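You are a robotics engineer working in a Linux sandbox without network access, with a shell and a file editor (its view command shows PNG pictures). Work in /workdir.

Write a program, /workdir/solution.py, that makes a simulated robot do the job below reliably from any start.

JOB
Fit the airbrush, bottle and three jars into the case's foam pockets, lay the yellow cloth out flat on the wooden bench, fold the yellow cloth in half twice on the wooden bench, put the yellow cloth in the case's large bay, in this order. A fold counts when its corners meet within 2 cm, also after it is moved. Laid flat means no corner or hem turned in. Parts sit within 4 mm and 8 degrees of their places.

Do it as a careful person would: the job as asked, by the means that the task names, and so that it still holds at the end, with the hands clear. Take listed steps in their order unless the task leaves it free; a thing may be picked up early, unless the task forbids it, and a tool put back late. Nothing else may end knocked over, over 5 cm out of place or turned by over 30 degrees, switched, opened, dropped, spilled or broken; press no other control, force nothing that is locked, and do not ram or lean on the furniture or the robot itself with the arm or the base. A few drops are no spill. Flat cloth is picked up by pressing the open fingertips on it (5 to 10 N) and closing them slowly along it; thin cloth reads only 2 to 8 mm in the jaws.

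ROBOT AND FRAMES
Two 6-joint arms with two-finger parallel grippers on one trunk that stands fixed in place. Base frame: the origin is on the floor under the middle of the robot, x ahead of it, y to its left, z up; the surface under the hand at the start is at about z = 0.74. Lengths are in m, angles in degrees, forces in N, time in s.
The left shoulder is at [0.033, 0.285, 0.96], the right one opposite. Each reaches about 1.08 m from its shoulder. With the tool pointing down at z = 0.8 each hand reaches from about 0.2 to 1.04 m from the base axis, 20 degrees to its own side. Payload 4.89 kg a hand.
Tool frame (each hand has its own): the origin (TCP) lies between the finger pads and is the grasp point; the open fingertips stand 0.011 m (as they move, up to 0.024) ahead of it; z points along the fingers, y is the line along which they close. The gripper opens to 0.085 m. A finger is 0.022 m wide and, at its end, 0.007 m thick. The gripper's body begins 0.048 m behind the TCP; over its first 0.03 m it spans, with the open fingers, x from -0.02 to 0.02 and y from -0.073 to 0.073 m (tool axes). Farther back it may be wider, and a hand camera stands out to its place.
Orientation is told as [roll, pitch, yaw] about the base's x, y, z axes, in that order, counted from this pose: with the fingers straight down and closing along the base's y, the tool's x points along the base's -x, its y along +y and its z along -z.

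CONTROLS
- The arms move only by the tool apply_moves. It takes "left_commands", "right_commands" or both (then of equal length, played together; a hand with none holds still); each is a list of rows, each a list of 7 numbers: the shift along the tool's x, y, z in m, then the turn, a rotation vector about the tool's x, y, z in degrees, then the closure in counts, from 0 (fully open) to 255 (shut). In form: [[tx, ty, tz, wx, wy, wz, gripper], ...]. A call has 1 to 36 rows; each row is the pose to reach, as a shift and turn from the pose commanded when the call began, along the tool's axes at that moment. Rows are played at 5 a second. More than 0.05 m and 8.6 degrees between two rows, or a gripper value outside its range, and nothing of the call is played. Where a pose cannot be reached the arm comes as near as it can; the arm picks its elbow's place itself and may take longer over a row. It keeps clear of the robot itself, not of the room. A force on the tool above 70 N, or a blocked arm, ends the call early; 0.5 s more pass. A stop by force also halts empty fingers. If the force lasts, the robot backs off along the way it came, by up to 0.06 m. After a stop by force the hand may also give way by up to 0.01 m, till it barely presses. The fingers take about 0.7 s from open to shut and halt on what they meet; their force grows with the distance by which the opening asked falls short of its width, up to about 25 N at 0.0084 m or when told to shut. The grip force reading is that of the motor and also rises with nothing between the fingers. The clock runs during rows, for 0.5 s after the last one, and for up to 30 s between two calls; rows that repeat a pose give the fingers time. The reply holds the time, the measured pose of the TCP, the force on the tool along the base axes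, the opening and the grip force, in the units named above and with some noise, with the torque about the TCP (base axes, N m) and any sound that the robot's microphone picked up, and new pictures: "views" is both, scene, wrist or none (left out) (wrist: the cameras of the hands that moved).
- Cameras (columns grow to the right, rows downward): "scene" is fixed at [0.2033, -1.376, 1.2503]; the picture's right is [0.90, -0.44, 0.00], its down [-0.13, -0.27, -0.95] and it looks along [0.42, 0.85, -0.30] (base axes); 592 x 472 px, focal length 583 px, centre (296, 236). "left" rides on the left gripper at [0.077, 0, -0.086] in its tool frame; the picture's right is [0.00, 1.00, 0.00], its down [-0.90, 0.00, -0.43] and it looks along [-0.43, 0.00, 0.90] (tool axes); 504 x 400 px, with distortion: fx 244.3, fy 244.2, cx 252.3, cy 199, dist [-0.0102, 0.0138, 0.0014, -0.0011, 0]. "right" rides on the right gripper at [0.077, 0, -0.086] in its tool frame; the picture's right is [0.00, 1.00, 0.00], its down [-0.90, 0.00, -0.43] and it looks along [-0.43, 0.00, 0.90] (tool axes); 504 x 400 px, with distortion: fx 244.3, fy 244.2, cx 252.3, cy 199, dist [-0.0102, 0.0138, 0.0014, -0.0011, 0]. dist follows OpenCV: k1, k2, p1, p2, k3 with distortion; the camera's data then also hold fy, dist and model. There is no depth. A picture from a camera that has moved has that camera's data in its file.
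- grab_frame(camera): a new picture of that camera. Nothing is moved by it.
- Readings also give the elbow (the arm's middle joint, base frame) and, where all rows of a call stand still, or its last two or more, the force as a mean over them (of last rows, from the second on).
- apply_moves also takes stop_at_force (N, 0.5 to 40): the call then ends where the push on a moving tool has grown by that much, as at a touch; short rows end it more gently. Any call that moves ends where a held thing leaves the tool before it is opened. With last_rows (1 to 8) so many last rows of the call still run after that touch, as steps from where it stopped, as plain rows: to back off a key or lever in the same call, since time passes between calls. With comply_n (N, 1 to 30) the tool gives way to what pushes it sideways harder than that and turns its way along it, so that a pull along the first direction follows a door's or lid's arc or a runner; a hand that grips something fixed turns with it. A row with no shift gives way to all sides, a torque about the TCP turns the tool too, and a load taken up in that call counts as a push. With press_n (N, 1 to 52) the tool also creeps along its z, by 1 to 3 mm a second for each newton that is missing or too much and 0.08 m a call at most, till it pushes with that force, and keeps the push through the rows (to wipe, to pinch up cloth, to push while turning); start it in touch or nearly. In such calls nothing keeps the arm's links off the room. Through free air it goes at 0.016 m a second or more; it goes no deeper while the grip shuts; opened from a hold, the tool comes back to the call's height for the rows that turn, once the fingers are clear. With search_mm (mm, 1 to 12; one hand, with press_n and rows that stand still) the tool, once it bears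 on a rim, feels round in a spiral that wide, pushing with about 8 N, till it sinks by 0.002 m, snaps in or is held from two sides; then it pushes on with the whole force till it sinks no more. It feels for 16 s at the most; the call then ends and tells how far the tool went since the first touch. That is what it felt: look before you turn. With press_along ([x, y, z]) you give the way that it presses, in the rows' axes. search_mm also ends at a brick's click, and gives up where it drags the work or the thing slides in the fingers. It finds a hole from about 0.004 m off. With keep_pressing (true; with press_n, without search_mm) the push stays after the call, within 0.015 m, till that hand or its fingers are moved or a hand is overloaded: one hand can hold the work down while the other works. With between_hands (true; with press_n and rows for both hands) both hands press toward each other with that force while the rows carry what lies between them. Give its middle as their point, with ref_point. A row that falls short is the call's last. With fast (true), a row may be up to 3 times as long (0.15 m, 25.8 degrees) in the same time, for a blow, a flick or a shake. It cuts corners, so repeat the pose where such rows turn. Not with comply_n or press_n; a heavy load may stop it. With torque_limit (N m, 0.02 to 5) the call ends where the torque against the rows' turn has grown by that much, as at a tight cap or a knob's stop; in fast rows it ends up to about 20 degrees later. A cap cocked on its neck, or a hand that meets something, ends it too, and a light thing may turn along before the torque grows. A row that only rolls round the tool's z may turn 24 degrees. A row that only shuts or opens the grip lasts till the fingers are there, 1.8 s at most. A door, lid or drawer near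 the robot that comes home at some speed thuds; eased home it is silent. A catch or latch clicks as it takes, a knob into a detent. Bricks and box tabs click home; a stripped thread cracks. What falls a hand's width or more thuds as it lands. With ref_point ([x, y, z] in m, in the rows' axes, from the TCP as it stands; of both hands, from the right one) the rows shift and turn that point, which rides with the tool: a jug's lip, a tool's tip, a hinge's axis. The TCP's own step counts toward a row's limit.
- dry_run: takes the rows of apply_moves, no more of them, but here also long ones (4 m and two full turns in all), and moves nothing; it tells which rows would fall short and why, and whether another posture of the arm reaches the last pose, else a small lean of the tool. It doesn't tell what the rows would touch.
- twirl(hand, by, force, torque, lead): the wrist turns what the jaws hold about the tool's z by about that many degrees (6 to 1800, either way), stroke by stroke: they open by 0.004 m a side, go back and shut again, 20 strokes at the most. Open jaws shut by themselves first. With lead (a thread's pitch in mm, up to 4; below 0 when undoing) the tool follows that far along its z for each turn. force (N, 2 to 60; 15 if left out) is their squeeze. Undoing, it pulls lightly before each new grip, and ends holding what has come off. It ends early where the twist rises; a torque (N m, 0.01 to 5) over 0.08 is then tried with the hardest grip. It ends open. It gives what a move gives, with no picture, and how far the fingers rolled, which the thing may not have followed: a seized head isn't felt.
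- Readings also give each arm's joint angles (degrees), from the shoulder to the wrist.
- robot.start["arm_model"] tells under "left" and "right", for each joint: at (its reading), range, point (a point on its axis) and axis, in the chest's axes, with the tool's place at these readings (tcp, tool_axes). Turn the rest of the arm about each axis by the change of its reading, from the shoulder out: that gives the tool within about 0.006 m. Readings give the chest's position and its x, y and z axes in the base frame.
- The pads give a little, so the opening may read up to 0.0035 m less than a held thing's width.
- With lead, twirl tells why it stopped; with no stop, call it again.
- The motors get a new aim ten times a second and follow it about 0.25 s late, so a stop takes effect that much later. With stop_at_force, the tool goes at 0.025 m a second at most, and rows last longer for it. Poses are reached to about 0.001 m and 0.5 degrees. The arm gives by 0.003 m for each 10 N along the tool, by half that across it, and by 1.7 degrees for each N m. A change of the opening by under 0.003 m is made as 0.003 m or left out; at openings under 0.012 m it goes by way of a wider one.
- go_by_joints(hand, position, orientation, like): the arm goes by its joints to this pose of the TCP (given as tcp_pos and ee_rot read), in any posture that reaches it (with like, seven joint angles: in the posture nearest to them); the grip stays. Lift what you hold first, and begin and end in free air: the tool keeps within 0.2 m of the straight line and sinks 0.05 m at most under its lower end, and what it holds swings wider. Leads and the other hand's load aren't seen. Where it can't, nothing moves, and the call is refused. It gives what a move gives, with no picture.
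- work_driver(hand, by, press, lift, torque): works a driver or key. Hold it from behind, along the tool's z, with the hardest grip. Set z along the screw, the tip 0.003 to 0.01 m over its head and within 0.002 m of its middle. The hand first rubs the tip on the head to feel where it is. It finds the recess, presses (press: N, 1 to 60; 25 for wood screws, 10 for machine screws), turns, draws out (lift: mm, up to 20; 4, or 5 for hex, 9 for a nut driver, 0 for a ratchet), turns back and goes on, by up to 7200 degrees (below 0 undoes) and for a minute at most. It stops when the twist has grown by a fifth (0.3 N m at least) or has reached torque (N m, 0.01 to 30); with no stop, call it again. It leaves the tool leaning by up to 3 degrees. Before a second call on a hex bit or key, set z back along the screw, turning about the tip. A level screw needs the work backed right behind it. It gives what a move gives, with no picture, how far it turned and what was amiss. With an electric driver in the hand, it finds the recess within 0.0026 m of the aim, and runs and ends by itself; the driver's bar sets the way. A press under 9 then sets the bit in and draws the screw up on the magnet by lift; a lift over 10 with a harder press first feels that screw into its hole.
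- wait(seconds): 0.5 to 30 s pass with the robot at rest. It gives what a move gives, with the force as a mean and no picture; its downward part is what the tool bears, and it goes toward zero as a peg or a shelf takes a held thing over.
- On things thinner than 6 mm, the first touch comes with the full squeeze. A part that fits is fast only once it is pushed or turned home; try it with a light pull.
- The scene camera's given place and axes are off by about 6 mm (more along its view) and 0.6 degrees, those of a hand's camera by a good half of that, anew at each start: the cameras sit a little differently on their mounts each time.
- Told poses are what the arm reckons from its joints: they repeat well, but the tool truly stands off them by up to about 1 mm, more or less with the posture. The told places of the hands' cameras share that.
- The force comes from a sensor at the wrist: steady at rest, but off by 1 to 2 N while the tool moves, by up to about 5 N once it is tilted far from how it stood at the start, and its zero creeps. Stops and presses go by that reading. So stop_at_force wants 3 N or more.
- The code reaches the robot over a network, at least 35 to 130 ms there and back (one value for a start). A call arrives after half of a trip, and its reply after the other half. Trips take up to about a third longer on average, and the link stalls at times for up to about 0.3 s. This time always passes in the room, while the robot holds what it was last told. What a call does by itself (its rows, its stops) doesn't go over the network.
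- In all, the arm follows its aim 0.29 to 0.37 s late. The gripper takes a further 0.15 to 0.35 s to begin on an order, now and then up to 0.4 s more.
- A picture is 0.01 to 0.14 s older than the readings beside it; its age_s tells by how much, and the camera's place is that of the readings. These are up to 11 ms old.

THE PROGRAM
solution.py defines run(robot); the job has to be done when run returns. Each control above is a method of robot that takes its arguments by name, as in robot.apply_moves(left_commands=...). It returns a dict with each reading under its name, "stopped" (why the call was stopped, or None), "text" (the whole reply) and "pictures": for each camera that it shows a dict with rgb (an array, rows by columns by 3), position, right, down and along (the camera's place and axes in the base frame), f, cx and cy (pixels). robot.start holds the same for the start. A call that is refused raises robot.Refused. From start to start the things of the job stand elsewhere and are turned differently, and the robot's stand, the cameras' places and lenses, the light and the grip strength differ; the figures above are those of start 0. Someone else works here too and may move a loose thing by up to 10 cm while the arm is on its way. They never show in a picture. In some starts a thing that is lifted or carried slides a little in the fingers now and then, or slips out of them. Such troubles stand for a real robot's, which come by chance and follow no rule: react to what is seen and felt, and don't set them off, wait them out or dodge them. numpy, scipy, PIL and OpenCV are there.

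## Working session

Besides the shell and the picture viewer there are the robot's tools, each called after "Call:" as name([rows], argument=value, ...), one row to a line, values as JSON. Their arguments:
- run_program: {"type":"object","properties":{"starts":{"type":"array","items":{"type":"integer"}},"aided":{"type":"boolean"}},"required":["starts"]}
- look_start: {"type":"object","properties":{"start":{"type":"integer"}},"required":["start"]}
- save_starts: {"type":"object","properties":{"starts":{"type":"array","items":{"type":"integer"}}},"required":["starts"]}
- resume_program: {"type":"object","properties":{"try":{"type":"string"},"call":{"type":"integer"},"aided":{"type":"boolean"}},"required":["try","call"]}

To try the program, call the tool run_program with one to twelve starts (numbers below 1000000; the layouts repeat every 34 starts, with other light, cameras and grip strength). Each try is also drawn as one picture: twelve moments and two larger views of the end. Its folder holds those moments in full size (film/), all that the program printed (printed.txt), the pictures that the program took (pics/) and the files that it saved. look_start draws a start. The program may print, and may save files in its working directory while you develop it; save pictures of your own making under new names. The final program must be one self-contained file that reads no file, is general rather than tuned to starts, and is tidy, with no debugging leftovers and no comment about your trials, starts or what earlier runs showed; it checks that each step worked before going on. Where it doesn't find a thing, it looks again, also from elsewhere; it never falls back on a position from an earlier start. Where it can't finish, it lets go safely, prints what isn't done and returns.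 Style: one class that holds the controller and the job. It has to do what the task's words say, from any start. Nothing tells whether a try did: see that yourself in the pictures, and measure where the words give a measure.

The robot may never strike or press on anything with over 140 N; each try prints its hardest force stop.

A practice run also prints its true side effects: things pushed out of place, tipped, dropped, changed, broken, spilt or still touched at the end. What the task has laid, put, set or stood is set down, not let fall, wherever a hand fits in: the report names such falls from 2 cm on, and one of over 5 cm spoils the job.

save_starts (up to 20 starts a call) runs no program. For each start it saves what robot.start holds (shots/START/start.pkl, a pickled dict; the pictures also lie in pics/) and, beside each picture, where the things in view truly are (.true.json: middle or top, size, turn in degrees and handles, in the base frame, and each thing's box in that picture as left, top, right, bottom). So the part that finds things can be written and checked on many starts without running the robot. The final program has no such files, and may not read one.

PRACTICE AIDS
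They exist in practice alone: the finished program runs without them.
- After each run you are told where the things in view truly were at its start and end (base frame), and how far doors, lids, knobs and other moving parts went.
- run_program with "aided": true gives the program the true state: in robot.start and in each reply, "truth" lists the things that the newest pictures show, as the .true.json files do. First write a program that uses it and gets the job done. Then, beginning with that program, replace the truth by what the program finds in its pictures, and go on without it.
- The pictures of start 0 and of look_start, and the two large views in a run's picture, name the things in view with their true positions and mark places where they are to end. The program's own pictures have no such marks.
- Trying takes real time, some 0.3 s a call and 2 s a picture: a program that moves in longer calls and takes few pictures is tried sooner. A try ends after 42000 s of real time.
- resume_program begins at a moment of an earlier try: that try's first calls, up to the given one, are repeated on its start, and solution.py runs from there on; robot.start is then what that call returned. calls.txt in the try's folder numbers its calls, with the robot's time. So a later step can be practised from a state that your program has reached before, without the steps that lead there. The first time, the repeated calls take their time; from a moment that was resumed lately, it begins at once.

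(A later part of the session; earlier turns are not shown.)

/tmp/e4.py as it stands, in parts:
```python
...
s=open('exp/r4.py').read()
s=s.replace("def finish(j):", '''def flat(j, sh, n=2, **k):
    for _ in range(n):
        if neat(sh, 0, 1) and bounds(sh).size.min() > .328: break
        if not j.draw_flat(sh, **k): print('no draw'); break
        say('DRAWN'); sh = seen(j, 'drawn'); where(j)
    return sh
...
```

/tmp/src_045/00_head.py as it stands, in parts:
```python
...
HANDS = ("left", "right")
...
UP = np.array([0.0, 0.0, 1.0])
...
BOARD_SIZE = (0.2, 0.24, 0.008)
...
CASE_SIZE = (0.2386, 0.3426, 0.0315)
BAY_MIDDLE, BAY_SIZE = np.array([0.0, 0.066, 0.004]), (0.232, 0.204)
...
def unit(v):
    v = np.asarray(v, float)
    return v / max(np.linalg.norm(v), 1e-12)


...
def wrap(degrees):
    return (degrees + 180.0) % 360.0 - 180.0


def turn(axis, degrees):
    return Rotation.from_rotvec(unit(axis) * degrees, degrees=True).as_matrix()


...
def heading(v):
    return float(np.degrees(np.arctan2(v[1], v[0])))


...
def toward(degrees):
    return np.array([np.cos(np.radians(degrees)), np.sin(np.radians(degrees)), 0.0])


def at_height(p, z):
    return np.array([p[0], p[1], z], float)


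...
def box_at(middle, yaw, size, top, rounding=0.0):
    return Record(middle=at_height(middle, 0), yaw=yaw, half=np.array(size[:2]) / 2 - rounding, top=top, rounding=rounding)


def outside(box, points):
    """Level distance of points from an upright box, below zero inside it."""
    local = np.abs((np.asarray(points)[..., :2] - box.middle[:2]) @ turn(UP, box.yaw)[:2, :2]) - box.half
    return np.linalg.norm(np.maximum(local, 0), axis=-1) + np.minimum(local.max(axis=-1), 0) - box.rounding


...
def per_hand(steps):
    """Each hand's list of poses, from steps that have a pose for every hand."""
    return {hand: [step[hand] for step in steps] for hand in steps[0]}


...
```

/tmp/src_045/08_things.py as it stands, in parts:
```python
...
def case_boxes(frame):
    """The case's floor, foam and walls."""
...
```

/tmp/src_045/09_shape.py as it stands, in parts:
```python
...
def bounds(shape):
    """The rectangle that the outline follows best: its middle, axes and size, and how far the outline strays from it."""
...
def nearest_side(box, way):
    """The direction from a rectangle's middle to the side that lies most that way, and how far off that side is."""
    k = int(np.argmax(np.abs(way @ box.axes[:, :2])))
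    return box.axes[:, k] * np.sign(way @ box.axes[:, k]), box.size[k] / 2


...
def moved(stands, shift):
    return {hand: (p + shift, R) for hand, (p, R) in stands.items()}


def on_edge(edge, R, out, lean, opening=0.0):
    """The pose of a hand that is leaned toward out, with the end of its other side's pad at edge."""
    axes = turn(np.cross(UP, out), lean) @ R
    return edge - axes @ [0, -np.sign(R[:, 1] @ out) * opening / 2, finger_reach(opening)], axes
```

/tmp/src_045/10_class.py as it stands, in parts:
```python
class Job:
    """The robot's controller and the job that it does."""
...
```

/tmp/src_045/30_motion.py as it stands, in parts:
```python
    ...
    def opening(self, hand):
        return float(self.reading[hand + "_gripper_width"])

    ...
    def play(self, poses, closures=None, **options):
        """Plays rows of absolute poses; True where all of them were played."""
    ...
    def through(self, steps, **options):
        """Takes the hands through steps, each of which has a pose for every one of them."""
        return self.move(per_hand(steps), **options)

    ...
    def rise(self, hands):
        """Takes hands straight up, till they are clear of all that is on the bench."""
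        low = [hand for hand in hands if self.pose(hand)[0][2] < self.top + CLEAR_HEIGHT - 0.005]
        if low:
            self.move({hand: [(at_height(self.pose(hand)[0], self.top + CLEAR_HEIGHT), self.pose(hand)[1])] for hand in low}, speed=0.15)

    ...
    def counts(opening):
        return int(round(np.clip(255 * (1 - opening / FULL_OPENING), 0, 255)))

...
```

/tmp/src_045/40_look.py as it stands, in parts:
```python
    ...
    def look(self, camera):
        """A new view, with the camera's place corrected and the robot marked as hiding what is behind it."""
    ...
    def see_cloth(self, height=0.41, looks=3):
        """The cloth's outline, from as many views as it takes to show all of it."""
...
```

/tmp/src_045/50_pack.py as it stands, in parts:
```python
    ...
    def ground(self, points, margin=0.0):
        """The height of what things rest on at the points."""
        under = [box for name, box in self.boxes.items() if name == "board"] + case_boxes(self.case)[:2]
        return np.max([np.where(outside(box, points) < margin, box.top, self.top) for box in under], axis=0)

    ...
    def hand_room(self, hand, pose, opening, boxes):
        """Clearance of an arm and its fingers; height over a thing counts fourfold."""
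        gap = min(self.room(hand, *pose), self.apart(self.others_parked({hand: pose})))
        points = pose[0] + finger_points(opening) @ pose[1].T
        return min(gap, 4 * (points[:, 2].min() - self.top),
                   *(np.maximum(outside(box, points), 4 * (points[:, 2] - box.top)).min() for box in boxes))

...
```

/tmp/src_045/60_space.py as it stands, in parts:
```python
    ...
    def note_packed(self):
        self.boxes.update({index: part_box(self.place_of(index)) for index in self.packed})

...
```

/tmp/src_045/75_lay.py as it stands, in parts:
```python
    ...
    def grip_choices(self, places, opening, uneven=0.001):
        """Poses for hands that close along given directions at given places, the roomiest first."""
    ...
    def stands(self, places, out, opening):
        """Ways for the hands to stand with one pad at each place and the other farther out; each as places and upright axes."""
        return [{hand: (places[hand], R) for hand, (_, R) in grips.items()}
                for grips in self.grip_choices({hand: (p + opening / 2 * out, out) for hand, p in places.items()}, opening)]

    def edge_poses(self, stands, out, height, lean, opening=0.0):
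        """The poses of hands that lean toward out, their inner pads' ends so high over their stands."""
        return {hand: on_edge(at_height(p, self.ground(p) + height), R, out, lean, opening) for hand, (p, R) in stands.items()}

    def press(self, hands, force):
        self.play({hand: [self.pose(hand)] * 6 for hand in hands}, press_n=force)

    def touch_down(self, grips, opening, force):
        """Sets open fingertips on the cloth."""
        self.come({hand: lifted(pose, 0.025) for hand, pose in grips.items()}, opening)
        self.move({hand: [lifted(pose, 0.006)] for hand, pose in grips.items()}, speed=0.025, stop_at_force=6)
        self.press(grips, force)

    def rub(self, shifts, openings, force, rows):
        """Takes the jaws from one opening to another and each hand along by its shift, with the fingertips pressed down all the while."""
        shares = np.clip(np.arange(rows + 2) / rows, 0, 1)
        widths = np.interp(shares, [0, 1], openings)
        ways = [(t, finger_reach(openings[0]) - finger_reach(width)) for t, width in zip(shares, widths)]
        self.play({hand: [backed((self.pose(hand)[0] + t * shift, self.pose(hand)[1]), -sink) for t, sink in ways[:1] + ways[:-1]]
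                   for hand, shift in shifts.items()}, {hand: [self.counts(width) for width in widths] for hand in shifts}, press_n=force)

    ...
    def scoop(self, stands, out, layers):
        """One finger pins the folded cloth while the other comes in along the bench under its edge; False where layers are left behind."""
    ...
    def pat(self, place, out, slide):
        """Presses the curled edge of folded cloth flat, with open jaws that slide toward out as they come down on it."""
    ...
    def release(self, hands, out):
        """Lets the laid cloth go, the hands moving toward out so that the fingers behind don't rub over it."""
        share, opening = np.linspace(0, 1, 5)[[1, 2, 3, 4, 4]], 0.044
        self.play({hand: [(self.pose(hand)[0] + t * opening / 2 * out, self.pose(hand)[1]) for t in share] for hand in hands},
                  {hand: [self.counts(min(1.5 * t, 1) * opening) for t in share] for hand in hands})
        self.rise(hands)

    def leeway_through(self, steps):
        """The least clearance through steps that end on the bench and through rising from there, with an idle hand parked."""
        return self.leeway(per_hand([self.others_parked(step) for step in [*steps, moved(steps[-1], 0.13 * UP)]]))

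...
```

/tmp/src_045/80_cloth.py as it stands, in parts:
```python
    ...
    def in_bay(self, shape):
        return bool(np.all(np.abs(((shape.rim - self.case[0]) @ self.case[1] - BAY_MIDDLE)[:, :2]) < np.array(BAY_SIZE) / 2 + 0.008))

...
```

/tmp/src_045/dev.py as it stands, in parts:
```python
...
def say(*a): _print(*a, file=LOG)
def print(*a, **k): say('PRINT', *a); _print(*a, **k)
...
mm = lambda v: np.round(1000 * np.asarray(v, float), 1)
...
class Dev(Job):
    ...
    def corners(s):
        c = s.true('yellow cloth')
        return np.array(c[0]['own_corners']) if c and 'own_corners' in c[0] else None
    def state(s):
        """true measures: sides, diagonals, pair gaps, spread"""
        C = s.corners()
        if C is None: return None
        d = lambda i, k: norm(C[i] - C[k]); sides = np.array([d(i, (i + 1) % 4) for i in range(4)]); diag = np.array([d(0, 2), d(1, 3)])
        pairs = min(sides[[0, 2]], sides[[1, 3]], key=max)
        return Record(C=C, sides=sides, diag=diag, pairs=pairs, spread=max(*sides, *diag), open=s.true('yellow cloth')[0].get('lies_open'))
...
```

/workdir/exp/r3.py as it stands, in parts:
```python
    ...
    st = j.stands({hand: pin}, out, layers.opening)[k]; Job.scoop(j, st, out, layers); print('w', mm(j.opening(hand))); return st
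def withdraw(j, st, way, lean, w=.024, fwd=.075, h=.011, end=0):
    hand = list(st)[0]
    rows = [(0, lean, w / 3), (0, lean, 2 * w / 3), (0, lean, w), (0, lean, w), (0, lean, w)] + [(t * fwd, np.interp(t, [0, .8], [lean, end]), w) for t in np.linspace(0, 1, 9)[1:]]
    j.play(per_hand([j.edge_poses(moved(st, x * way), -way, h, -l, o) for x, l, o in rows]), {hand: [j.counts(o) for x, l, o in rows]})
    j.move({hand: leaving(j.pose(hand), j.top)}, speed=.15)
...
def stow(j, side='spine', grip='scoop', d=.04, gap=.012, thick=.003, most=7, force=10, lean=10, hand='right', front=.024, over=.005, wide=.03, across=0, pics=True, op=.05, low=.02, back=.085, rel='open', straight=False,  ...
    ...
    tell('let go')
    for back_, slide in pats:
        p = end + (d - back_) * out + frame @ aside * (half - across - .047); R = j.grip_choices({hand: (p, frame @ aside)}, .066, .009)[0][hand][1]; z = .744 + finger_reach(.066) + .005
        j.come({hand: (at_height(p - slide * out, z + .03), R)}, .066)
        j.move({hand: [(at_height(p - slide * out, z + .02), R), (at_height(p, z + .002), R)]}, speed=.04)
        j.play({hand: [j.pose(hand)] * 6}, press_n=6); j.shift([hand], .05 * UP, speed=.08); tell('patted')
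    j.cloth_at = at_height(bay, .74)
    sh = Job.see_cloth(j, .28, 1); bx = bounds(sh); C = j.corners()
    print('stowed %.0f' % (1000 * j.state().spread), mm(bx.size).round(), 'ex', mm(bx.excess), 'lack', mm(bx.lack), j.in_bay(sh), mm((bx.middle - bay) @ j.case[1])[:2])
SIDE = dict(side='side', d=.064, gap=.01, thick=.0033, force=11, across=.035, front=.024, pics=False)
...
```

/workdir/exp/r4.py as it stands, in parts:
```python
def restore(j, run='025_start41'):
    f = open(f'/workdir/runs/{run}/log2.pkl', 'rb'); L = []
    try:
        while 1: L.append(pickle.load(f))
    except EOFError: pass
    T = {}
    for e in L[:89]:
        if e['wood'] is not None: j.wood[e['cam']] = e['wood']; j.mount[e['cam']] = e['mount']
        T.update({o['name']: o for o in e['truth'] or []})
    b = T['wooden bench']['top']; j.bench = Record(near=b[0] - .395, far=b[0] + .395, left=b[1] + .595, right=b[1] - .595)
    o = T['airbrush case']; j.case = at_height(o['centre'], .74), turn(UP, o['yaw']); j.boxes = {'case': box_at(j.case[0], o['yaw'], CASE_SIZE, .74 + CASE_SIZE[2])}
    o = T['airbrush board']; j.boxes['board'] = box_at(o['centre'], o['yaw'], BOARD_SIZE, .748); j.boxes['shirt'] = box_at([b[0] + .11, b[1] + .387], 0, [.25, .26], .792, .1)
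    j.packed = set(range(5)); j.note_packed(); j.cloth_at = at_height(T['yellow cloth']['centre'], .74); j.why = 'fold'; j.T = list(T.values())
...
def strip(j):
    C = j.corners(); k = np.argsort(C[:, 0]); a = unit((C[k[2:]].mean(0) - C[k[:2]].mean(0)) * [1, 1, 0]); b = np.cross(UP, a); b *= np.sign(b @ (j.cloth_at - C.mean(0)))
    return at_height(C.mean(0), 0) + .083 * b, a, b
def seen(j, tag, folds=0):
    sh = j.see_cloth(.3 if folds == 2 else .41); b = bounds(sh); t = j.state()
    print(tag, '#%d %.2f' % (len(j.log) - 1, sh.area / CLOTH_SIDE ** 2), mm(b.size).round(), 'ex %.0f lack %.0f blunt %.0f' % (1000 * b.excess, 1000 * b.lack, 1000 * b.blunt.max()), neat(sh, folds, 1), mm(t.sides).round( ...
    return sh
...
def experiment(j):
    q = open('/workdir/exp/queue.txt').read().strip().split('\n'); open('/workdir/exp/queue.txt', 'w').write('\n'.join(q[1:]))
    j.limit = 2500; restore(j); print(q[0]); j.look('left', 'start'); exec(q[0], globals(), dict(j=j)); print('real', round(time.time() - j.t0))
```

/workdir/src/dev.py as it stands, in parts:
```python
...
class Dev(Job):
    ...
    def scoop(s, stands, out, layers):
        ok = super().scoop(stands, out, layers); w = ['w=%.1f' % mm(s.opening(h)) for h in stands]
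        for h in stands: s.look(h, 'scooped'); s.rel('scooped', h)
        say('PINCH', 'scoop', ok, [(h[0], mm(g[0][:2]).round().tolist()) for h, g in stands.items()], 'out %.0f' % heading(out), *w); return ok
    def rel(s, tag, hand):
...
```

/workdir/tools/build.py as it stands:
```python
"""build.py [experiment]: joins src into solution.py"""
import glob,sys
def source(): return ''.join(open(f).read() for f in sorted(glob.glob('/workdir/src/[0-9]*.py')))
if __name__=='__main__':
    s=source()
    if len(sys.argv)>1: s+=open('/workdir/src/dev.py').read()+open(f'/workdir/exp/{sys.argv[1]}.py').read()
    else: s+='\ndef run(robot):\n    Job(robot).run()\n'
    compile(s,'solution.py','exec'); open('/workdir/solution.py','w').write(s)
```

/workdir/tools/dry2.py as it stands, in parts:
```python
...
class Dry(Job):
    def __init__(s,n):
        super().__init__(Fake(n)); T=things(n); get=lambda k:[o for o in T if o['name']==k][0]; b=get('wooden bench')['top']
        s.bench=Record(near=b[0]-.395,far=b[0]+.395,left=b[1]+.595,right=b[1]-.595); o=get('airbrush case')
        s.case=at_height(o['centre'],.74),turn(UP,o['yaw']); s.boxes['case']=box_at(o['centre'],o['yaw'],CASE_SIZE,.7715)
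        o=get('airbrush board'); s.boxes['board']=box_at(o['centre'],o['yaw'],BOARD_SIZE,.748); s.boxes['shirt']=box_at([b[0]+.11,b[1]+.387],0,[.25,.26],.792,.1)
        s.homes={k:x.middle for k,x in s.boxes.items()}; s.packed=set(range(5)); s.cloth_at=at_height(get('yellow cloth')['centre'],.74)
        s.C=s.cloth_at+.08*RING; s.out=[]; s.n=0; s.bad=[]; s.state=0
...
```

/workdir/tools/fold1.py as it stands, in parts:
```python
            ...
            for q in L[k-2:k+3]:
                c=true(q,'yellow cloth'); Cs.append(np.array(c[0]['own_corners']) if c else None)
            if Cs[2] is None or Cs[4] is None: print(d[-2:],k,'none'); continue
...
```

View /workdir/v/a.png

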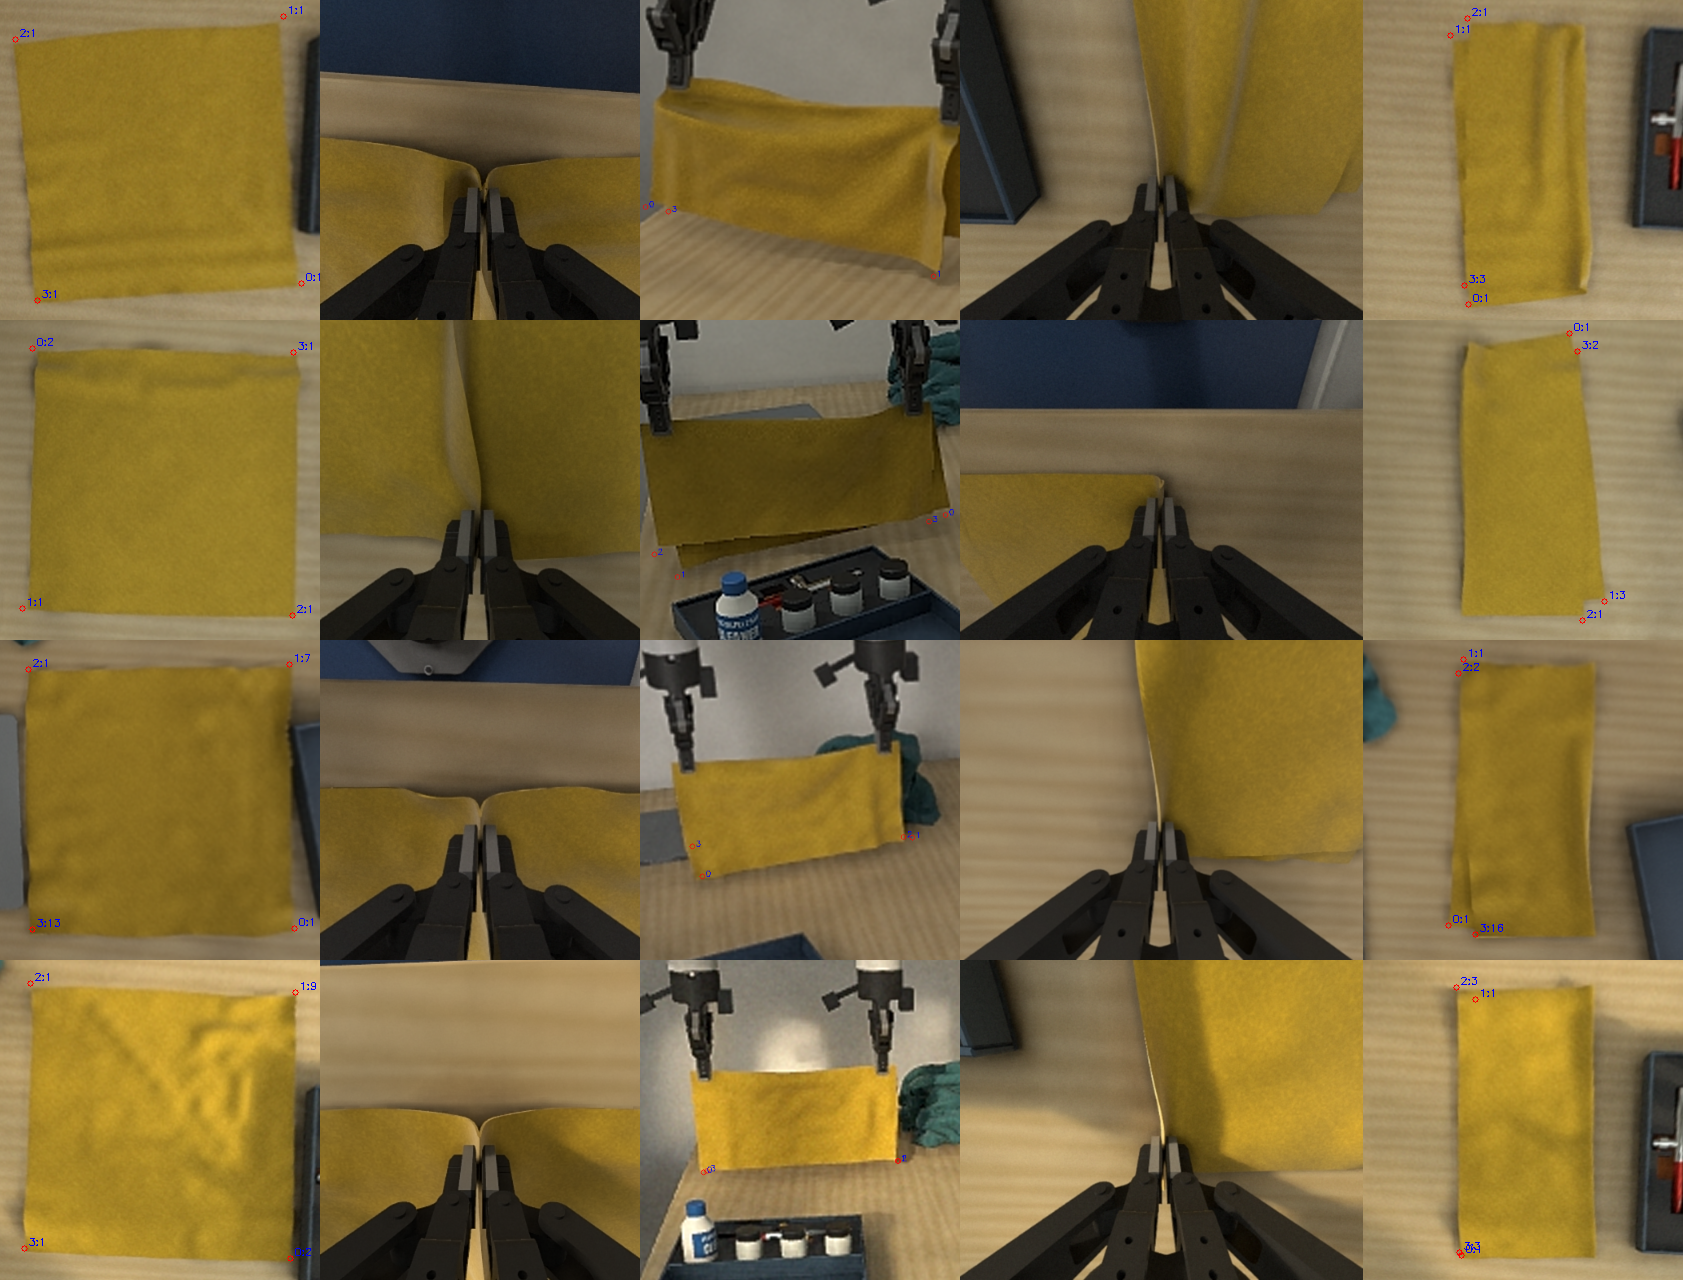

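```bash
cd /workdir; cat src/20_arm.py; cat > exp/r6.py <<'EOF'

def restore(j, run, upto):
    f = open(f'/workdir/runs/{run}/log2.pkl', 'rb'); L = []
    try:
        while 1: L.append(pickle.load(f))
    except EOFError: pass
    T = {}
    for e in L[:upto + 1]:
        if e['wood'] is not None: j.wood[e['cam']] = e['wood']; j.mount[e['cam']] = e['mount']
        T.update({o['name']: o for o in e['truth'] or []})
    b = T['wooden bench']['top']; j.bench = Record(near=b[0] - .395, far=b[0] + .395, left=b[1] + .595, right=b[1] - .595)
    o = T['airbrush case']; j.case = at_height(o['centre'], .74), turn(UP, o['yaw']); j.boxes = {'case': box_at(j.case[0], o['yaw'], CASE_SIZE, .74 + CASE_SIZE[2])}
    o = T['airbrush board']; j.boxes['board'] = box_at(o['centre'], o['yaw'], BOARD_SIZE, .748); j.boxes['shirt'] = box_at([b[0] + .11, b[1] + .387], 0, [.25, .26], .792, .1)
    j.packed = set(range(5)); j.note_packed(); j.cloth_at = at_height(T['yellow cloth']['centre'], .74); j.why = 'fold'; j.T = list(T.values())
def show(j, tag, cam, axes, origin=None):
    j.look(cam, tag); C = j.corners(); o = C.mean(0) if origin is None else origin
    print(tag, '%.0f' % (1000 * j.state().spread), str(mm((C - at_height(o, j.ground(C.mean(0)))) @ np.c_[axes[0], axes[1], UP]).round().astype(int).tolist()).replace(' ', ''))
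def packet(j, hem1):
    bx = bounds(Job.see_cloth(j, .3, 1)); h1 = nearest_side(bx, hem1)[0]; h2 = nearest_side(bx, np.cross(UP, h1) * np.sign(np.cross(UP, h1) @ (j.corners().mean(0) - bx.middle)))[0]
    return bx, h1, h2
def stow(j, side='side', d=.064, gap=.01, thick=.0033, most=7, force=11, off=.047, flip=False, lean=0, front=.023, rel='pin', low=.008, drop=.034, past=.006, back=.085,
         wide=.024, fwd=.08, hem1=toward(90), pats=(), apex=None, pics=False, hands=HANDS, h=.011, shy=.005):
    bx, h1, h2 = packet(j, hem1); way, aside = {'side': (h1, h2), 'end': (h2, h1), 'fold': (-h1, h2), 'spine': (-h2, h1)}[side]
    half, half_w = nearest_side(bx, way)[1], nearest_side(bx, aside)[1]; across = (half_w - off) * aside; depth = 2 * half - d
    layers = Record(inset=d, opening=d + gap, thick=thick, lean=most, force=force, held=0)
    bay = j.case[0] + j.case[1] @ BAY_MIDDLE; line = np.linspace(bx.middle, bay, 20)
    high = max(t.top for t in j.boxes.values() if outside(t, line).min() < 0.14) - j.top + depth + 0.04
    up = [(-0.3 * depth, 0.7 * depth), (-0.7 * depth, depth), (-0.7 * depth, high)]
    down = [(-depth - back, high, 0), (-depth - back, depth + 0.035, 0), (-depth - back + .035, depth + 0.005, 0), (-depth, depth - 0.012, 0), (past, drop, lean), (0, low + .004, lean)]
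    found = []
    for hand, half_turn in itertools.product(hands, (0, 180)):
        swing = wrap(heading(j.case[1][:, 0]) + half_turn - heading(way)); frame = turn(UP, swing); out = frame @ way * (-1 if flip else 1)
        end = bay + (BAY_SIZE[0] / 2 - front - d) * out + frame @ (across - shy * aside)
        for st in j.stands({hand: bx.middle + (half - d) * way + across}, way, layers.opening):
            ends = {hand: (end, frame @ st[hand][1])}
            peel = [j.edge_poses(moved(st, x * way), way, z, 0) for x, z in up]
            lay = [{hand: on_edge(end + x * out + z * UP, ends[hand][1], out, l)} for x, z, l in down]
            room = j.leeway_through(peel + lay)
            if room > .003: found.append((abs(swing) - 2000 * min(room, .012), hand, st, peel, lay, ends, out, frame))
    _, hand, st, peel, lay, ends, out, frame = min(found, key=lambda e: e[0]); end = ends[hand][0]; A = out, frame @ aside
    Job.scoop(j, st, way, layers); print(hand, 'w', mm(j.opening(hand)), 'out %.0f' % heading(out))
    if pics: show(j, 'scooped', hand, (way, aside))
    j.through(peel, speed=.12)
    if pics: show(j, 'hanging', 'scene', (way, aside))
    j.through(lay[:2], speed=.13, turn_speed=30); j.through(lay[2:-1], speed=.1); j.through(lay[-1:], speed=.05)
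    corner = end + (d if side in ('side', 'end') else -depth) * out + off * A[1]
    if pics: show(j, 'laid', hand, A, corner)
    if rel == 'pin': j.press([hand], 4); j.rub({hand: (d + gap - .004) / 2 * out}, (0, d + gap - .004), 4, 6); j.rise([hand])
    if rel == 'open': j.release([hand], out)
    if rel == 'withdraw':
        rows = [(0, lean, wide / 3), (0, lean, 2 * wide / 3)] + [(0, lean, wide)] * 3 + [(t * fwd, np.interp(t, [0, .8], [lean, 0]), wide) for t in np.linspace(0, 1, 9)[1:]]
        steps = [j.edge_poses(moved(ends, x * out), -out, h, -l, o) for x, l, o in rows]
        say('ROOM', [round(j.hand_room(hand, s[hand], wide, case_boxes(j.case)), 4) for s in steps])
        j.play(per_hand(steps), {hand: [j.counts(o) for x, l, o in rows]}, stop_at_force=None or 30) if 0 else j.play(per_hand(steps), {hand: [j.counts(o) for x, l, o in rows]}); j.rise([hand])
    show(j, 'let go', hand, A, corner); j.A, j.corner, j.hand = A, corner, hand
    if apex:
        pull, side_pull, inset, f = apex; p = corner - (2 * half - inset) * out - (2 * half_w - inset) * A[1]; shift = -pull * out - side_pull * A[1]
        g = j.grip_choices({hand: (p, np.cross(UP, unit(out + A[1])))}, 0.0, .009)[0]; j.touch_down(g, 0.0, f); j.rub({hand: shift}, (0, 0), f, 7); j.rise([hand]); j.corner = corner + shift
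        show(j, 'tugged', hand, A, j.corner)
    for inside, slide in pats:
        Job.pat(j, j.corner - inside * out - .047 * A[1], out, slide); show(j, 'patted', hand, A, j.corner)
    j.cloth_at = at_height(bay, .74); sh = Job.see_cloth(j, .3, 1); bx = bounds(sh)
    print('stowed %.0f' % (1000 * j.state().spread), mm(bx.size).round(), 'ex %.0f lack %.0f' % (1000 * bx.excess, 1000 * bx.lack), j.in_bay(sh), mm((bx.middle - bay) @ np.c_[A]).round())
FLIP = dict(flip=True, lean=35, rel='withdraw', front=.05, low=.012, drop=.03, past=-.01, pats=[(.012, .025)])
def experiment(j):
    q = open('/workdir/exp/queue.txt').read().strip().split('\n'); open('/workdir/exp/queue.txt', 'w').write('\n'.join(q[1:]))
    j.limit = 2500; print(q[0]); j.R = lambda run, k: restore(j, run, k); exec(q[0], globals(), dict(j=j)); print('real', round(time.time() - j.t0))
EOF
grep -n "def hand_room" -A16 src/*.py; grep -n "def case_boxes" -A12 src/*.py; grep -n "def ground" -A8 src/*.py; cat tools/fake.py | head -60
```

```text
    # ------------------------------------------------------------------ arm geometry

    def measure_arm(self, hand):
        model = self.robot.start["arm_model"][hand]
        chest = np.array(self.robot.start["chest position"])
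        real = [0, 1, 3, 4, 5, 6]
        point = np.array(model["point"])[real] + chest
        axis = np.array(model["axis"])[real]
        tcp, axes = np.array(model["tcp"]) + chest, np.array(model["tool_axes"]).T
        across = unit(axis[1] * [1, 1, 0])
        ahead = np.cross(across, UP)
        in_plane = lambda v: np.hypot(v @ ahead, v[2])
        arm = Record(base=point[0], side=float((point[4] - point[0]) @ across),
                     upper=in_plane(point[2] - point[1]), fore=in_plane(point[3] - point[2]),
                     wrist=abs((point[5] - point[4]) @ axis[4]), hand=float((tcp - point[4]) @ axes[:, 2]),
                     limits=np.array(model["range"])[real], zero=np.zeros(6),
                     sign=np.sign([axis[0][2], 1, 1, axis[3] @ across, axis[4] @ ahead, axis[5] @ axes[:, 2]]))
        self.arms[hand] = arm
        arm.zero = np.array(model["at"])[real] - self.posture(hand, tcp, axes, wrapped=False).joints

    def posture(self, hand, p, R, wrapped=True):
        """Elbow-up joint angles and link ends for a tool pose; None where it is out of reach."""
        arm = self.arms[hand]
        z = R[:, 2]
        centre = p - arm.hand * z
        span = norm((centre - arm.base)[:2])
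        if span < abs(arm.side) + 0.08:
            return None
        swing = heading(centre - arm.base) - np.degrees(np.arcsin(arm.side / span))
        ahead, across = toward(swing), toward(swing + 90)
        link = unit(np.cross(z, across))
        wrist = centre - arm.wrist * link - arm.side * across
        out, rise = (wrist - arm.base) @ ahead, wrist[2] - arm.base[2]
        cos_bend = (out ** 2 + rise ** 2 - arm.upper ** 2 - arm.fore ** 2) / (2 * arm.upper * arm.fore)
        if abs(cos_bend) > 1:
            return None
        bend = np.arccos(cos_bend)
        lift = np.arctan2(rise, out) + np.arctan2(arm.fore * np.sin(bend), arm.upper + arm.fore * cos_bend)
        elbow = arm.base + arm.upper * (np.cos(lift) * ahead + np.sin(lift) * UP)
        dip = angle_about(across, ahead, link) + np.degrees(lift - bend)
        joints = arm.zero + arm.sign * [swing, -np.degrees(lift), np.degrees(bend), dip,
                                        angle_about(link, np.cross(across, link), z),
                                        angle_about(z, link, -R[:, 0])]
        if wrapped:
            middle = arm.limits.mean(axis=1)
            joints = middle + wrap(joints - middle)
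        return Record(joints=joints, elbow=elbow, wrist=wrist, knuckle=centre - arm.wrist * link, centre=centre,
                      across=across, link=link)

    def outline(self, hand, p, R, margin=4.0):
        """The arm at a pose as balls (x, y, z, radius), from the shoulder out; None where the pose is awkward."""
        arm, q = self.arms[hand], self.posture(hand, p, R)
        if q is None or np.any(q.joints < arm.limits[:, 0] + margin) or np.any(q.joints > arm.limits[:, 1] - margin):
            return None
        if q.joints[2] < 2 + 3 * margin or abs(q.joints[4] - 90) > 72:
            return None
        side, z = arm.side * q.across, R[:, 2]
        links = [(arm.base + side, q.elbow + side, 0.06, 5), (q.elbow, q.wrist, 0.055, 7),
                 (q.wrist, q.knuckle, 0.05, 3), (q.knuckle - 0.015 * q.link, q.centre, 0.048, 3),
                 (q.centre - 0.015 * z, p - 0.09 * z, 0.047, 5)]
        balls = [np.c_[np.linspace(a, b, count), np.full(count, radius)] for a, b, radius, count in links]
        return np.vstack(balls + [np.c_[p + HAND_BALLS[:, :3] @ R.T, HAND_BALLS[:, 3]]])

    def room(self, hand, p, R, margin=4.0):
        """Clearance of the arm from the bench, what stands on it, the walls and the robot; -1 if out of reach."""
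        balls = self.outline(hand, p, R, margin)
        if balls is None:
            return -1.0
        x, y, z, radius = balls[8:-3].T
        gaps = [z - self.top, np.maximum(x - 0.17, z - 0.9), self.bench.left - y, self.bench.far - x]
        gaps += [np.hypot(np.maximum(outside(box, balls[8:-3]), 0), np.maximum(z - box.top, 0)) for box in self.boxes.values()]
        upper_arm, wrist = balls[:4], balls[15:]
        return float(min(np.min(np.array(gaps) - radius), gap_between(upper_arm, wrist)))

    def apart(self, poses):
        """Clearance between the two arms; a hand that isn't named stays where it is."""
        balls = [self.outline(hand, *poses.get(hand, self.pose(hand)), margin=-2.0) for hand in HANDS]
        return -1.0 if balls[0] is None or balls[1] is None else gap_between(*balls)

    def within_arms(self, poses):
        """The poses, shifted toward the robot or away from it by as little as it takes to give the arms room."""
        tries = (moved(poses, [shift, 0, 0]) for shift in sorted(np.arange(-0.34, 0.14, 0.02), key=abs))
        return next((tried for tried in tries if min(self.room(hand, *tried[hand]) for hand in tried) > 0.005), poses)

    def leeway(self, rows):
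        """The least clearance of any kind along planned rows; -1 where a wrist would have to unwind."""
        total = len(next(iter(rows.values())))
        least, rolls = 1.0, None
        for k in sorted({*range(0, total, 1 + total // 12), total - 1}):
            poses = {hand: rows[hand][k] for hand in rows}
            least = min(least, self.apart(poses), *(self.room(hand, *poses[hand], margin=2.0) for hand in poses))
            if least <= -1:
                break
            before, rolls = rolls, np.array([self.posture(hand, *poses[hand]).joints[5] for hand in poses])
            if before is not None and np.abs(rolls - before).max() > 180:
                return -1.0
        return least

src/50_pack.py:93:    def hand_room(self, hand, pose, opening, boxes):
src/50_pack.py-94-        """Clearance of an arm and its fingers; height over a thing counts fourfold."""
src/50_pack.py-95-        gap = min(self.room(hand, *pose), self.apart(self.others_parked({hand: pose})))
src/50_pack.py-96-        points = pose[0] + finger_points(opening) @ pose[1].T
src/50_pack.py-97-        return min(gap, 4 * (points[:, 2].min() - self.top),
src/50_pack.py-98-                   *(np.maximum(outside(box, points), 4 * (points[:, 2] - box.top)).min() for box in boxes))
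src/50_pack.py-99-
src/50_pack.py-100-    def bare(self, points):
src/50_pack.py-101-        """How far points are from anything but bare wood."""
src/50_pack.py-102-        return sample(self.bench.bare, ((np.asarray(points) - self.bench.grid[0, 0])[..., 1::-1]) / MAP_STEP)
src/50_pack.py-103-
src/50_pack.py-104-    def grips_on(self, part):
src/50_pack.py-105-        """Ways to take a part, the best first: the hand, its pose, the part's pose with it, and the fingers' slant to the part."""
src/50_pack.py-106-        kind, axis = part.kind, part.R[:, 2]
src/50_pack.py-107-        if kind is AIRBRUSH:
src/50_pack.py-108-            choices = [(part.R, 0, behind, flip, 0) for behind in (0.0048, 0.0025) for flip in (0, 180)]
src/50_pack.py-109-        elif lying(part):
src/08_things.py:69:def case_boxes(frame):
src/08_things.py-70-    """The case's floor, foam and walls."""
src/08_things.py-71-    wide, long, high = CASE_SIZE
src/08_things.py-72-    split = BAY_MIDDLE[1] - BAY_SIZE[1] / 2
src/08_things.py-73-    pieces = [(0, 0, wide, long, BAY_MIDDLE[2]), (0, (split - long / 2) / 2, wide, split + long / 2, FOAM_TOP)]
src/08_things.py-74-    pieces += [(0, y, wide, 0.004, high) for y in (0.002 - long / 2, split - 0.002, long / 2 - 0.002)]
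src/08_things.py-75-    pieces += [(x, 0, 0.004, long, high) for x in (0.002 - wide / 2, wide / 2 - 0.002)]
src/08_things.py-76-    p, R = frame
src/08_things.py-77-    return [box_at(p + R @ [x, y, 0], heading(R[:, 0]), size, p[2] + top) for x, y, *size, top in pieces]
src/08_things.py-78-
src/08_things.py-79-
src/08_things.py-80-def case_outline(eye):
src/08_things.py-81-    """The edges, seen from the eye, where the case meets the bench and the foam meets the pockets' floors."""
src/50_pack.py:49:    def ground(self, points, margin=0.0):
src/50_pack.py-50-        """The height of what things rest on at the points."""
src/50_pack.py-51-        under = [box for name, box in self.boxes.items() if name == "board"] + case_boxes(self.case)[:2]
src/50_pack.py-52-        return np.max([np.where(outside(box, points) < margin, box.top, self.top) for box in under], axis=0)
src/50_pack.py-53-
src/50_pack.py:54:    def grounded(self, part, views):
src/50_pack.py-55-        """A part as it was found, put on what it rests on where it is about there; steady if it lies true on that."""
src/50_pack.py-56-        kind, p, R = part.kind, part.p, part.R
src/50_pack.py-57-        flat = kind is AIRBRUSH or lying(part)
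src/50_pack.py-58-        feet = p + np.array([[-0.04, 0, 0], [0.02, 0, 0]]) @ R.T if kind is AIRBRUSH else middle_of(part)[None]
src/50_pack.py-59-        ground, tilt = self.ground(feet).max(), degrees_between(R[:, 2], UP)
src/50_pack.py-60-        over = middle_of(part)[2] - ground - (kind.radius if flat else kind.length / 2)
src/50_pack.py-61-        steady = min(tilt, abs(tilt - 90)) < (20 if kind is AIRBRUSH else 8) and over < 0.005
src/50_pack.py-62-        if steady:
"""Runs solution.py against a kinematic stand-in (no physics) to catch slips in the code."""
import pickle,json,sys,os,numpy as np
from scipy.spatial.transform import Rotation as Ro
class Fake:
    class Refused(Exception): pass
    def __init__(s,n,pics=None):
        s.start=pickle.load(open(f'/workdir/shots/{n}/start.pkl','rb')); s.start['truth']=json.load(open(f'/workdir/shots/{n}/pics/000_scene.true.json'))['things']
        s.r={k:v for k,v in s.start.items() if k not in('pictures','arm_model')}; s.r['text']=''; s.r['stopped']=None
    def apply_moves(s,left_commands=None,right_commands=None,fast=False,**k):
        D=np.diag([-1.,1,-1])
        for h,c in(('left',left_commands),('right',right_commands)):
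            if c is None: continue
            a=np.array([[0]*7]+c); m=3 if fast else 1
            assert len(c)<=36 and np.linalg.norm(np.diff(a[:,:3],axis=0),axis=1).max()<=.05*m,('step',np.linalg.norm(np.diff(a[:,:3],axis=0),axis=1).max())
            rs=Ro.from_rotvec(a[:,3:6],degrees=True); t=np.degrees((rs[:-1].inv()*rs[1:]).magnitude()).max(); assert t<=8.6*m,('turn',t)
            R=Ro.from_euler('xyz',s.r[h+'_ee_rot'],degrees=True).as_matrix()@D
            s.r[h+'_tcp_pos']=(s.r[h+'_tcp_pos']+R@a[-1,:3]).round(4).tolist()
            s.r[h+'_ee_rot']=Ro.from_matrix(R@rs[-1].as_matrix()@D).as_euler('xyz',degrees=True).round(1).tolist()
            s.r[h+'_gripper_width']=round(max(.0853*(1-a[-1,6]/255),.002),4); n=len(c)
        s.r['clock']+=n*.2+.6
        return dict(s.r)
    def wait(s,seconds): s.r['clock']+=seconds; return dict(s.r)
    def grab_frame(s,camera): return dict(pictures=s.start['pictures'],truth=s.start['truth'],text='',stopped=None)
```

```bash
cd /workdir; cat > exp/queue.txt <<'EOF'
j.R('045_start86',91); stow(j, **FLIP, pics=True)
EOF
python3 tools/build.py r6
```

```text
(no output)
```

Call:
resume_program(try="045_start86", call=423, aided=true)

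```text
start 86: the program ran to its end; ended at 816 s after 33 calls; force stops 0; side effects: none; picture: runs/046_start86/film.png
truly, at the start (base frame, m): airbrush case middle [0.619, -0.172, 0.755], turned -172.0 degrees; airbrush middle [0.528, 0.446, 0.755], turned -66.0 degrees; mixing jar middle [0.611, 0.467, 0.771], turned -44.0 degrees; mixing jar middle [0.69, 0.508, 0.771], turned -143.0 degrees; mixing jar middle [0.592, 0.564, 0.771], turned 2.0 degrees; cleaner bottle middle [0.699, 0.422, 0.79], turned 12.0 degrees; yellow cloth middle [0.684, 0.16, 0.763], its own corners [[0.663, 0.143, 0.741], [0.71, 0.026, 0.76], [0.729, 0.264, 0.764], [0.687, 0.293, 0.741]], 24% lying open; wooden bench top [0.795, 0.145, 0.74], turned -90.0 degrees; case's large bay top [0.627, -0.237, 0.744], turned -172.0 degrees; airbrush board middle [0.588, 0.474, 0.744], turned -66.0 degrees; teal club t-shirt middle [0.897, 0.532, 0.784], its own corners (two of the hem, then the upper outer ends) [[0.803, 0.524, 0.743], [0.908, 0.551, 0.742], [0.816, 0.404, 0.752], [0.828, 0.592, 0.741]], the middle of its top edge [1.007, 0.501, 0.744], 12% lying open
truly, at the end (base frame, m): airbrush case middle [0.625, -0.209, 0.755], turned -173.0 degrees; airbrush middle [0.612, -0.079, 0.759], turned -172.0 degrees; mixing jar middle [0.704, -0.132, 0.775], turned 113.0 degrees; mixing jar middle [0.593, -0.146, 0.775], turned 29.0 degrees; mixing jar middle [0.648, -0.139, 0.775], turned 160.0 degrees; cleaner bottle middle [0.533, -0.151, 0.794], turned -176.0 degrees; yellow cloth middle [0.667, -0.276, 0.755], its own corners [[0.615, -0.34, 0.767], [0.57, -0.342, 0.748], [0.574, -0.344, 0.751], [0.583, -0.345, 0.754]], 22% lying open; wooden bench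 top [0.795, 0.145, 0.74], turned -90.0 degrees; case's large bay top [0.633, -0.274, 0.744], turned -173.0 degrees; airbrush board middle [0.573, 0.508, 0.744], turned -66.0 degrees; hut roof middle [0.718, -0.595, 0.772], turned -90.0 degrees; end wall middle [0.79, -0.595, 0.776], turned -90.0 degrees
j.R('045_start86',91); stow(j, **FLIP, pics=True)
right w 7.5 out -173
scooped 20 [[-3,-2,16],[6,0,34],[-1,0,31],[-2,2,27]]
hanging 19 [[-2,-1,244],[5,0,262],[-1,1,258],[-2,1,254]]
laid 23 [[-69,-15,18],[-61,-14,39],[-58,-11,32],[-63,-14,26]]
let go 52 [[-45,-17,22],[4,-21,6],[0,-20,9],[-8,-18,10]]
patted 49 [[-40,-18,23],[5,-21,4],[1,-19,7],[-8,-17,10]]
stowed 49 [166. 173.] ex 5 lack 44 False [-36.   0.]
real 188
```

```bash
cd /workdir; grep -E "look|ROOM" runs/046_start86/dev.txt | cut -c1-150; rm -f v/a.png; H=130 S=360 N=3 timeout 200 python3 tools/t_zoom.py 046:86:1,2,3,4,5,6
```

```text
  look 0 left see_cloth packet call 3
  look 1 right scooped call 11
  look 2 scene hanging call 14
  look 3 right laid call 19
ROOM [0.0006, 0.0029, 0.0049, 0.0049, 0.0049, 0.0119, 0.0183, 0.0241, 0.0293, 0.0338, 0.0376, np.float64(0.034), np.float64(0.0243)]
  look 4 right let go call 23
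  look 5 right patted call 30
  look 6 right see_cloth stow call 33
```

View /workdir/v/a.png

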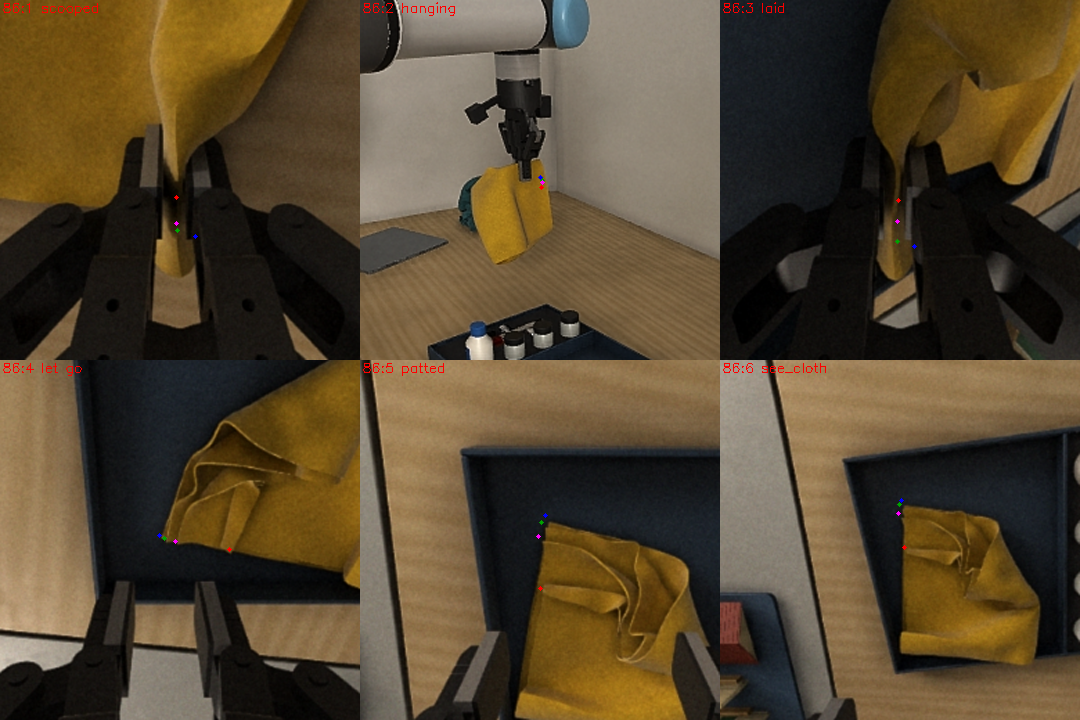

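```bash
cd /workdir; cat > exp/queue.txt <<'EOF'
j.R('045_start86',91); stow(j, front=.012, apex=(.042,.008,.014,5))
j.R('045_start86',91); stow(j, side='fold', off=.055, pics=True, front=.016)
j.R('045_start86',91); stow(j, side='spine', off=.055, pics=True, front=.016)
j.R('045_start86',91); stow(j, off=.018, pics=True)
EOF
```

```text
(no output)
```

Call:
resume_program(try="045_start86", call=423, aided=true)

```text
start 86: the program ran to its end; ended at 798 s after 18 calls; force stops 0; side effects: none; picture: runs/047_start86/film.png
truly, at the start (base frame, m): airbrush case middle [0.619, -0.172, 0.755], turned -172.0 degrees; airbrush middle [0.528, 0.446, 0.755], turned -66.0 degrees; mixing jar middle [0.611, 0.467, 0.771], turned -44.0 degrees; mixing jar middle [0.69, 0.508, 0.771], turned -143.0 degrees; mixing jar middle [0.592, 0.564, 0.771], turned 2.0 degrees; cleaner bottle middle [0.699, 0.422, 0.79], turned 12.0 degrees; yellow cloth middle [0.684, 0.16, 0.763], its own corners [[0.663, 0.143, 0.741], [0.71, 0.026, 0.76], [0.729, 0.264, 0.764], [0.687, 0.293, 0.741]], 24% lying open; wooden bench top [0.795, 0.145, 0.74], turned -90.0 degrees; case's large bay top [0.627, -0.237, 0.744], turned -172.0 degrees; airbrush board middle [0.588, 0.474, 0.744], turned -66.0 degrees; teal club t-shirt middle [0.897, 0.532, 0.784], its own corners (two of the hem, then the upper outer ends) [[0.803, 0.524, 0.743], [0.908, 0.551, 0.742], [0.816, 0.404, 0.752], [0.828, 0.592, 0.741]], the middle of its top edge [1.007, 0.501, 0.744], 12% lying open
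truly, at the end (base frame, m): airbrush case middle [0.63, -0.209, 0.755], turned -172.0 degrees; airbrush middle [0.615, -0.079, 0.759], turned -171.0 degrees; mixing jar middle [0.707, -0.131, 0.775], turned 114.0 degrees; mixing jar middle [0.597, -0.146, 0.775], turned 30.0 degrees; mixing jar middle [0.652, -0.139, 0.775], turned 161.0 degrees; cleaner bottle middle [0.537, -0.153, 0.794], turned -175.0 degrees; yellow cloth middle [0.643, -0.283, 0.751], its own corners [[0.722, -0.33, 0.747], [0.725, -0.334, 0.762], [0.723, -0.336, 0.759], [0.723, -0.336, 0.756]], 24% lying open; wooden bench top [0.795, 0.145, 0.74], turned -90.0 degrees; case's large bay top [0.639, -0.274, 0.744], turned -172.0 degrees; hut roof middle [0.718, -0.595, 0.772], turned -90.0 degrees; end wall middle [0.79, -0.595, 0.776], turned -90.0 degrees; airbrush board middle [0.573, 0.508, 0.744], turned -66.0 degrees; door wall middle [0.842, -0.595, 0.776], turned -90.0 degrees; hut parts board middle [0.82, -0.595, 0.75], turned -90.0 degrees; end wall middle [0.894, -0.595, 0.776], turned -90.0 degrees; window wall middle [0.946, -0.595, 0.776], turned -90.0 degrees
j.R('045_start86',91); stow(j, front=.012, apex=(.042,.008,.014,5))
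right w 7.2 out 7
let go 16 [[-22,-15,3],[-20,-10,18],[-22,-9,15],[-22,-9,12]]
ERR IndexError('list index out of range')
```

Call:
resume_program(try="045_start86", call=423, aided=true)

```text
start 86: the program ran to its end; ended at 807 s after 28 calls; force stops 0; side effects: none; picture: runs/048_start86/film.png
truly, at the start (base frame, m): airbrush case middle [0.619, -0.172, 0.755], turned -172.0 degrees; airbrush middle [0.528, 0.446, 0.755], turned -66.0 degrees; mixing jar middle [0.611, 0.467, 0.771], turned -44.0 degrees; mixing jar middle [0.69, 0.508, 0.771], turned -143.0 degrees; mixing jar middle [0.592, 0.564, 0.771], turned 2.0 degrees; cleaner bottle middle [0.699, 0.422, 0.79], turned 12.0 degrees; yellow cloth middle [0.684, 0.16, 0.763], its own corners [[0.663, 0.143, 0.741], [0.71, 0.026, 0.76], [0.729, 0.264, 0.764], [0.687, 0.293, 0.741]], 24% lying open; wooden bench top [0.795, 0.145, 0.74], turned -90.0 degrees; case's large bay top [0.627, -0.237, 0.744], turned -172.0 degrees; airbrush board middle [0.588, 0.474, 0.744], turned -66.0 degrees; teal club t-shirt middle [0.897, 0.532, 0.784], its own corners (two of the hem, then the upper outer ends) [[0.803, 0.524, 0.743], [0.908, 0.551, 0.742], [0.816, 0.404, 0.752], [0.828, 0.592, 0.741]], the middle of its top edge [1.007, 0.501, 0.744], 12% lying open
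truly, at the end (base frame, m): airbrush case middle [0.628, -0.209, 0.755], turned -172.0 degrees; airbrush middle [0.614, -0.079, 0.759], turned -172.0 degrees; mixing jar middle [0.706, -0.131, 0.775], turned 114.0 degrees; mixing jar middle [0.595, -0.146, 0.775], turned 30.0 degrees; mixing jar middle [0.65, -0.139, 0.775], turned 160.0 degrees; cleaner bottle middle [0.535, -0.152, 0.794], turned -175.0 degrees; yellow cloth middle [0.648, -0.276, 0.752], its own corners [[0.572, -0.194, 0.746], [0.565, -0.22, 0.752], [0.57, -0.203, 0.749], [0.572, -0.197, 0.748]], 23% lying open; wooden bench top [0.795, 0.145, 0.74], turned -90.0 degrees; case's large bay top [0.637, -0.274, 0.744], turned -172.0 degrees; airbrush board middle [0.573, 0.508, 0.744], turned -66.0 degrees; hut roof middle [0.718, -0.595, 0.772], turned -90.0 degrees; end wall middle [0.79, -0.595, 0.776], turned -90.0 degrees
j.R('045_start86',91); stow(j, side='fold', off=.055, pics=True, front=.016)
left w 8.1 out 7
scooped 9 [[4,-1,1],[-1,-1,8],[0,1,4],[-2,2,2]]
hanging 16 [[1,6,128],[1,-10,129],[-1,-2,129],[0,5,129]]
laid 28 [[17,8,2],[7,-17,8],[14,-2,5],[17,5,4]]
let go 28 [[19,7,2],[9,-18,8],[16,-2,5],[19,4,4]]
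stowed 28 [155. 165.] ex 18 lack 13 True [16. -4.]
real 288
```

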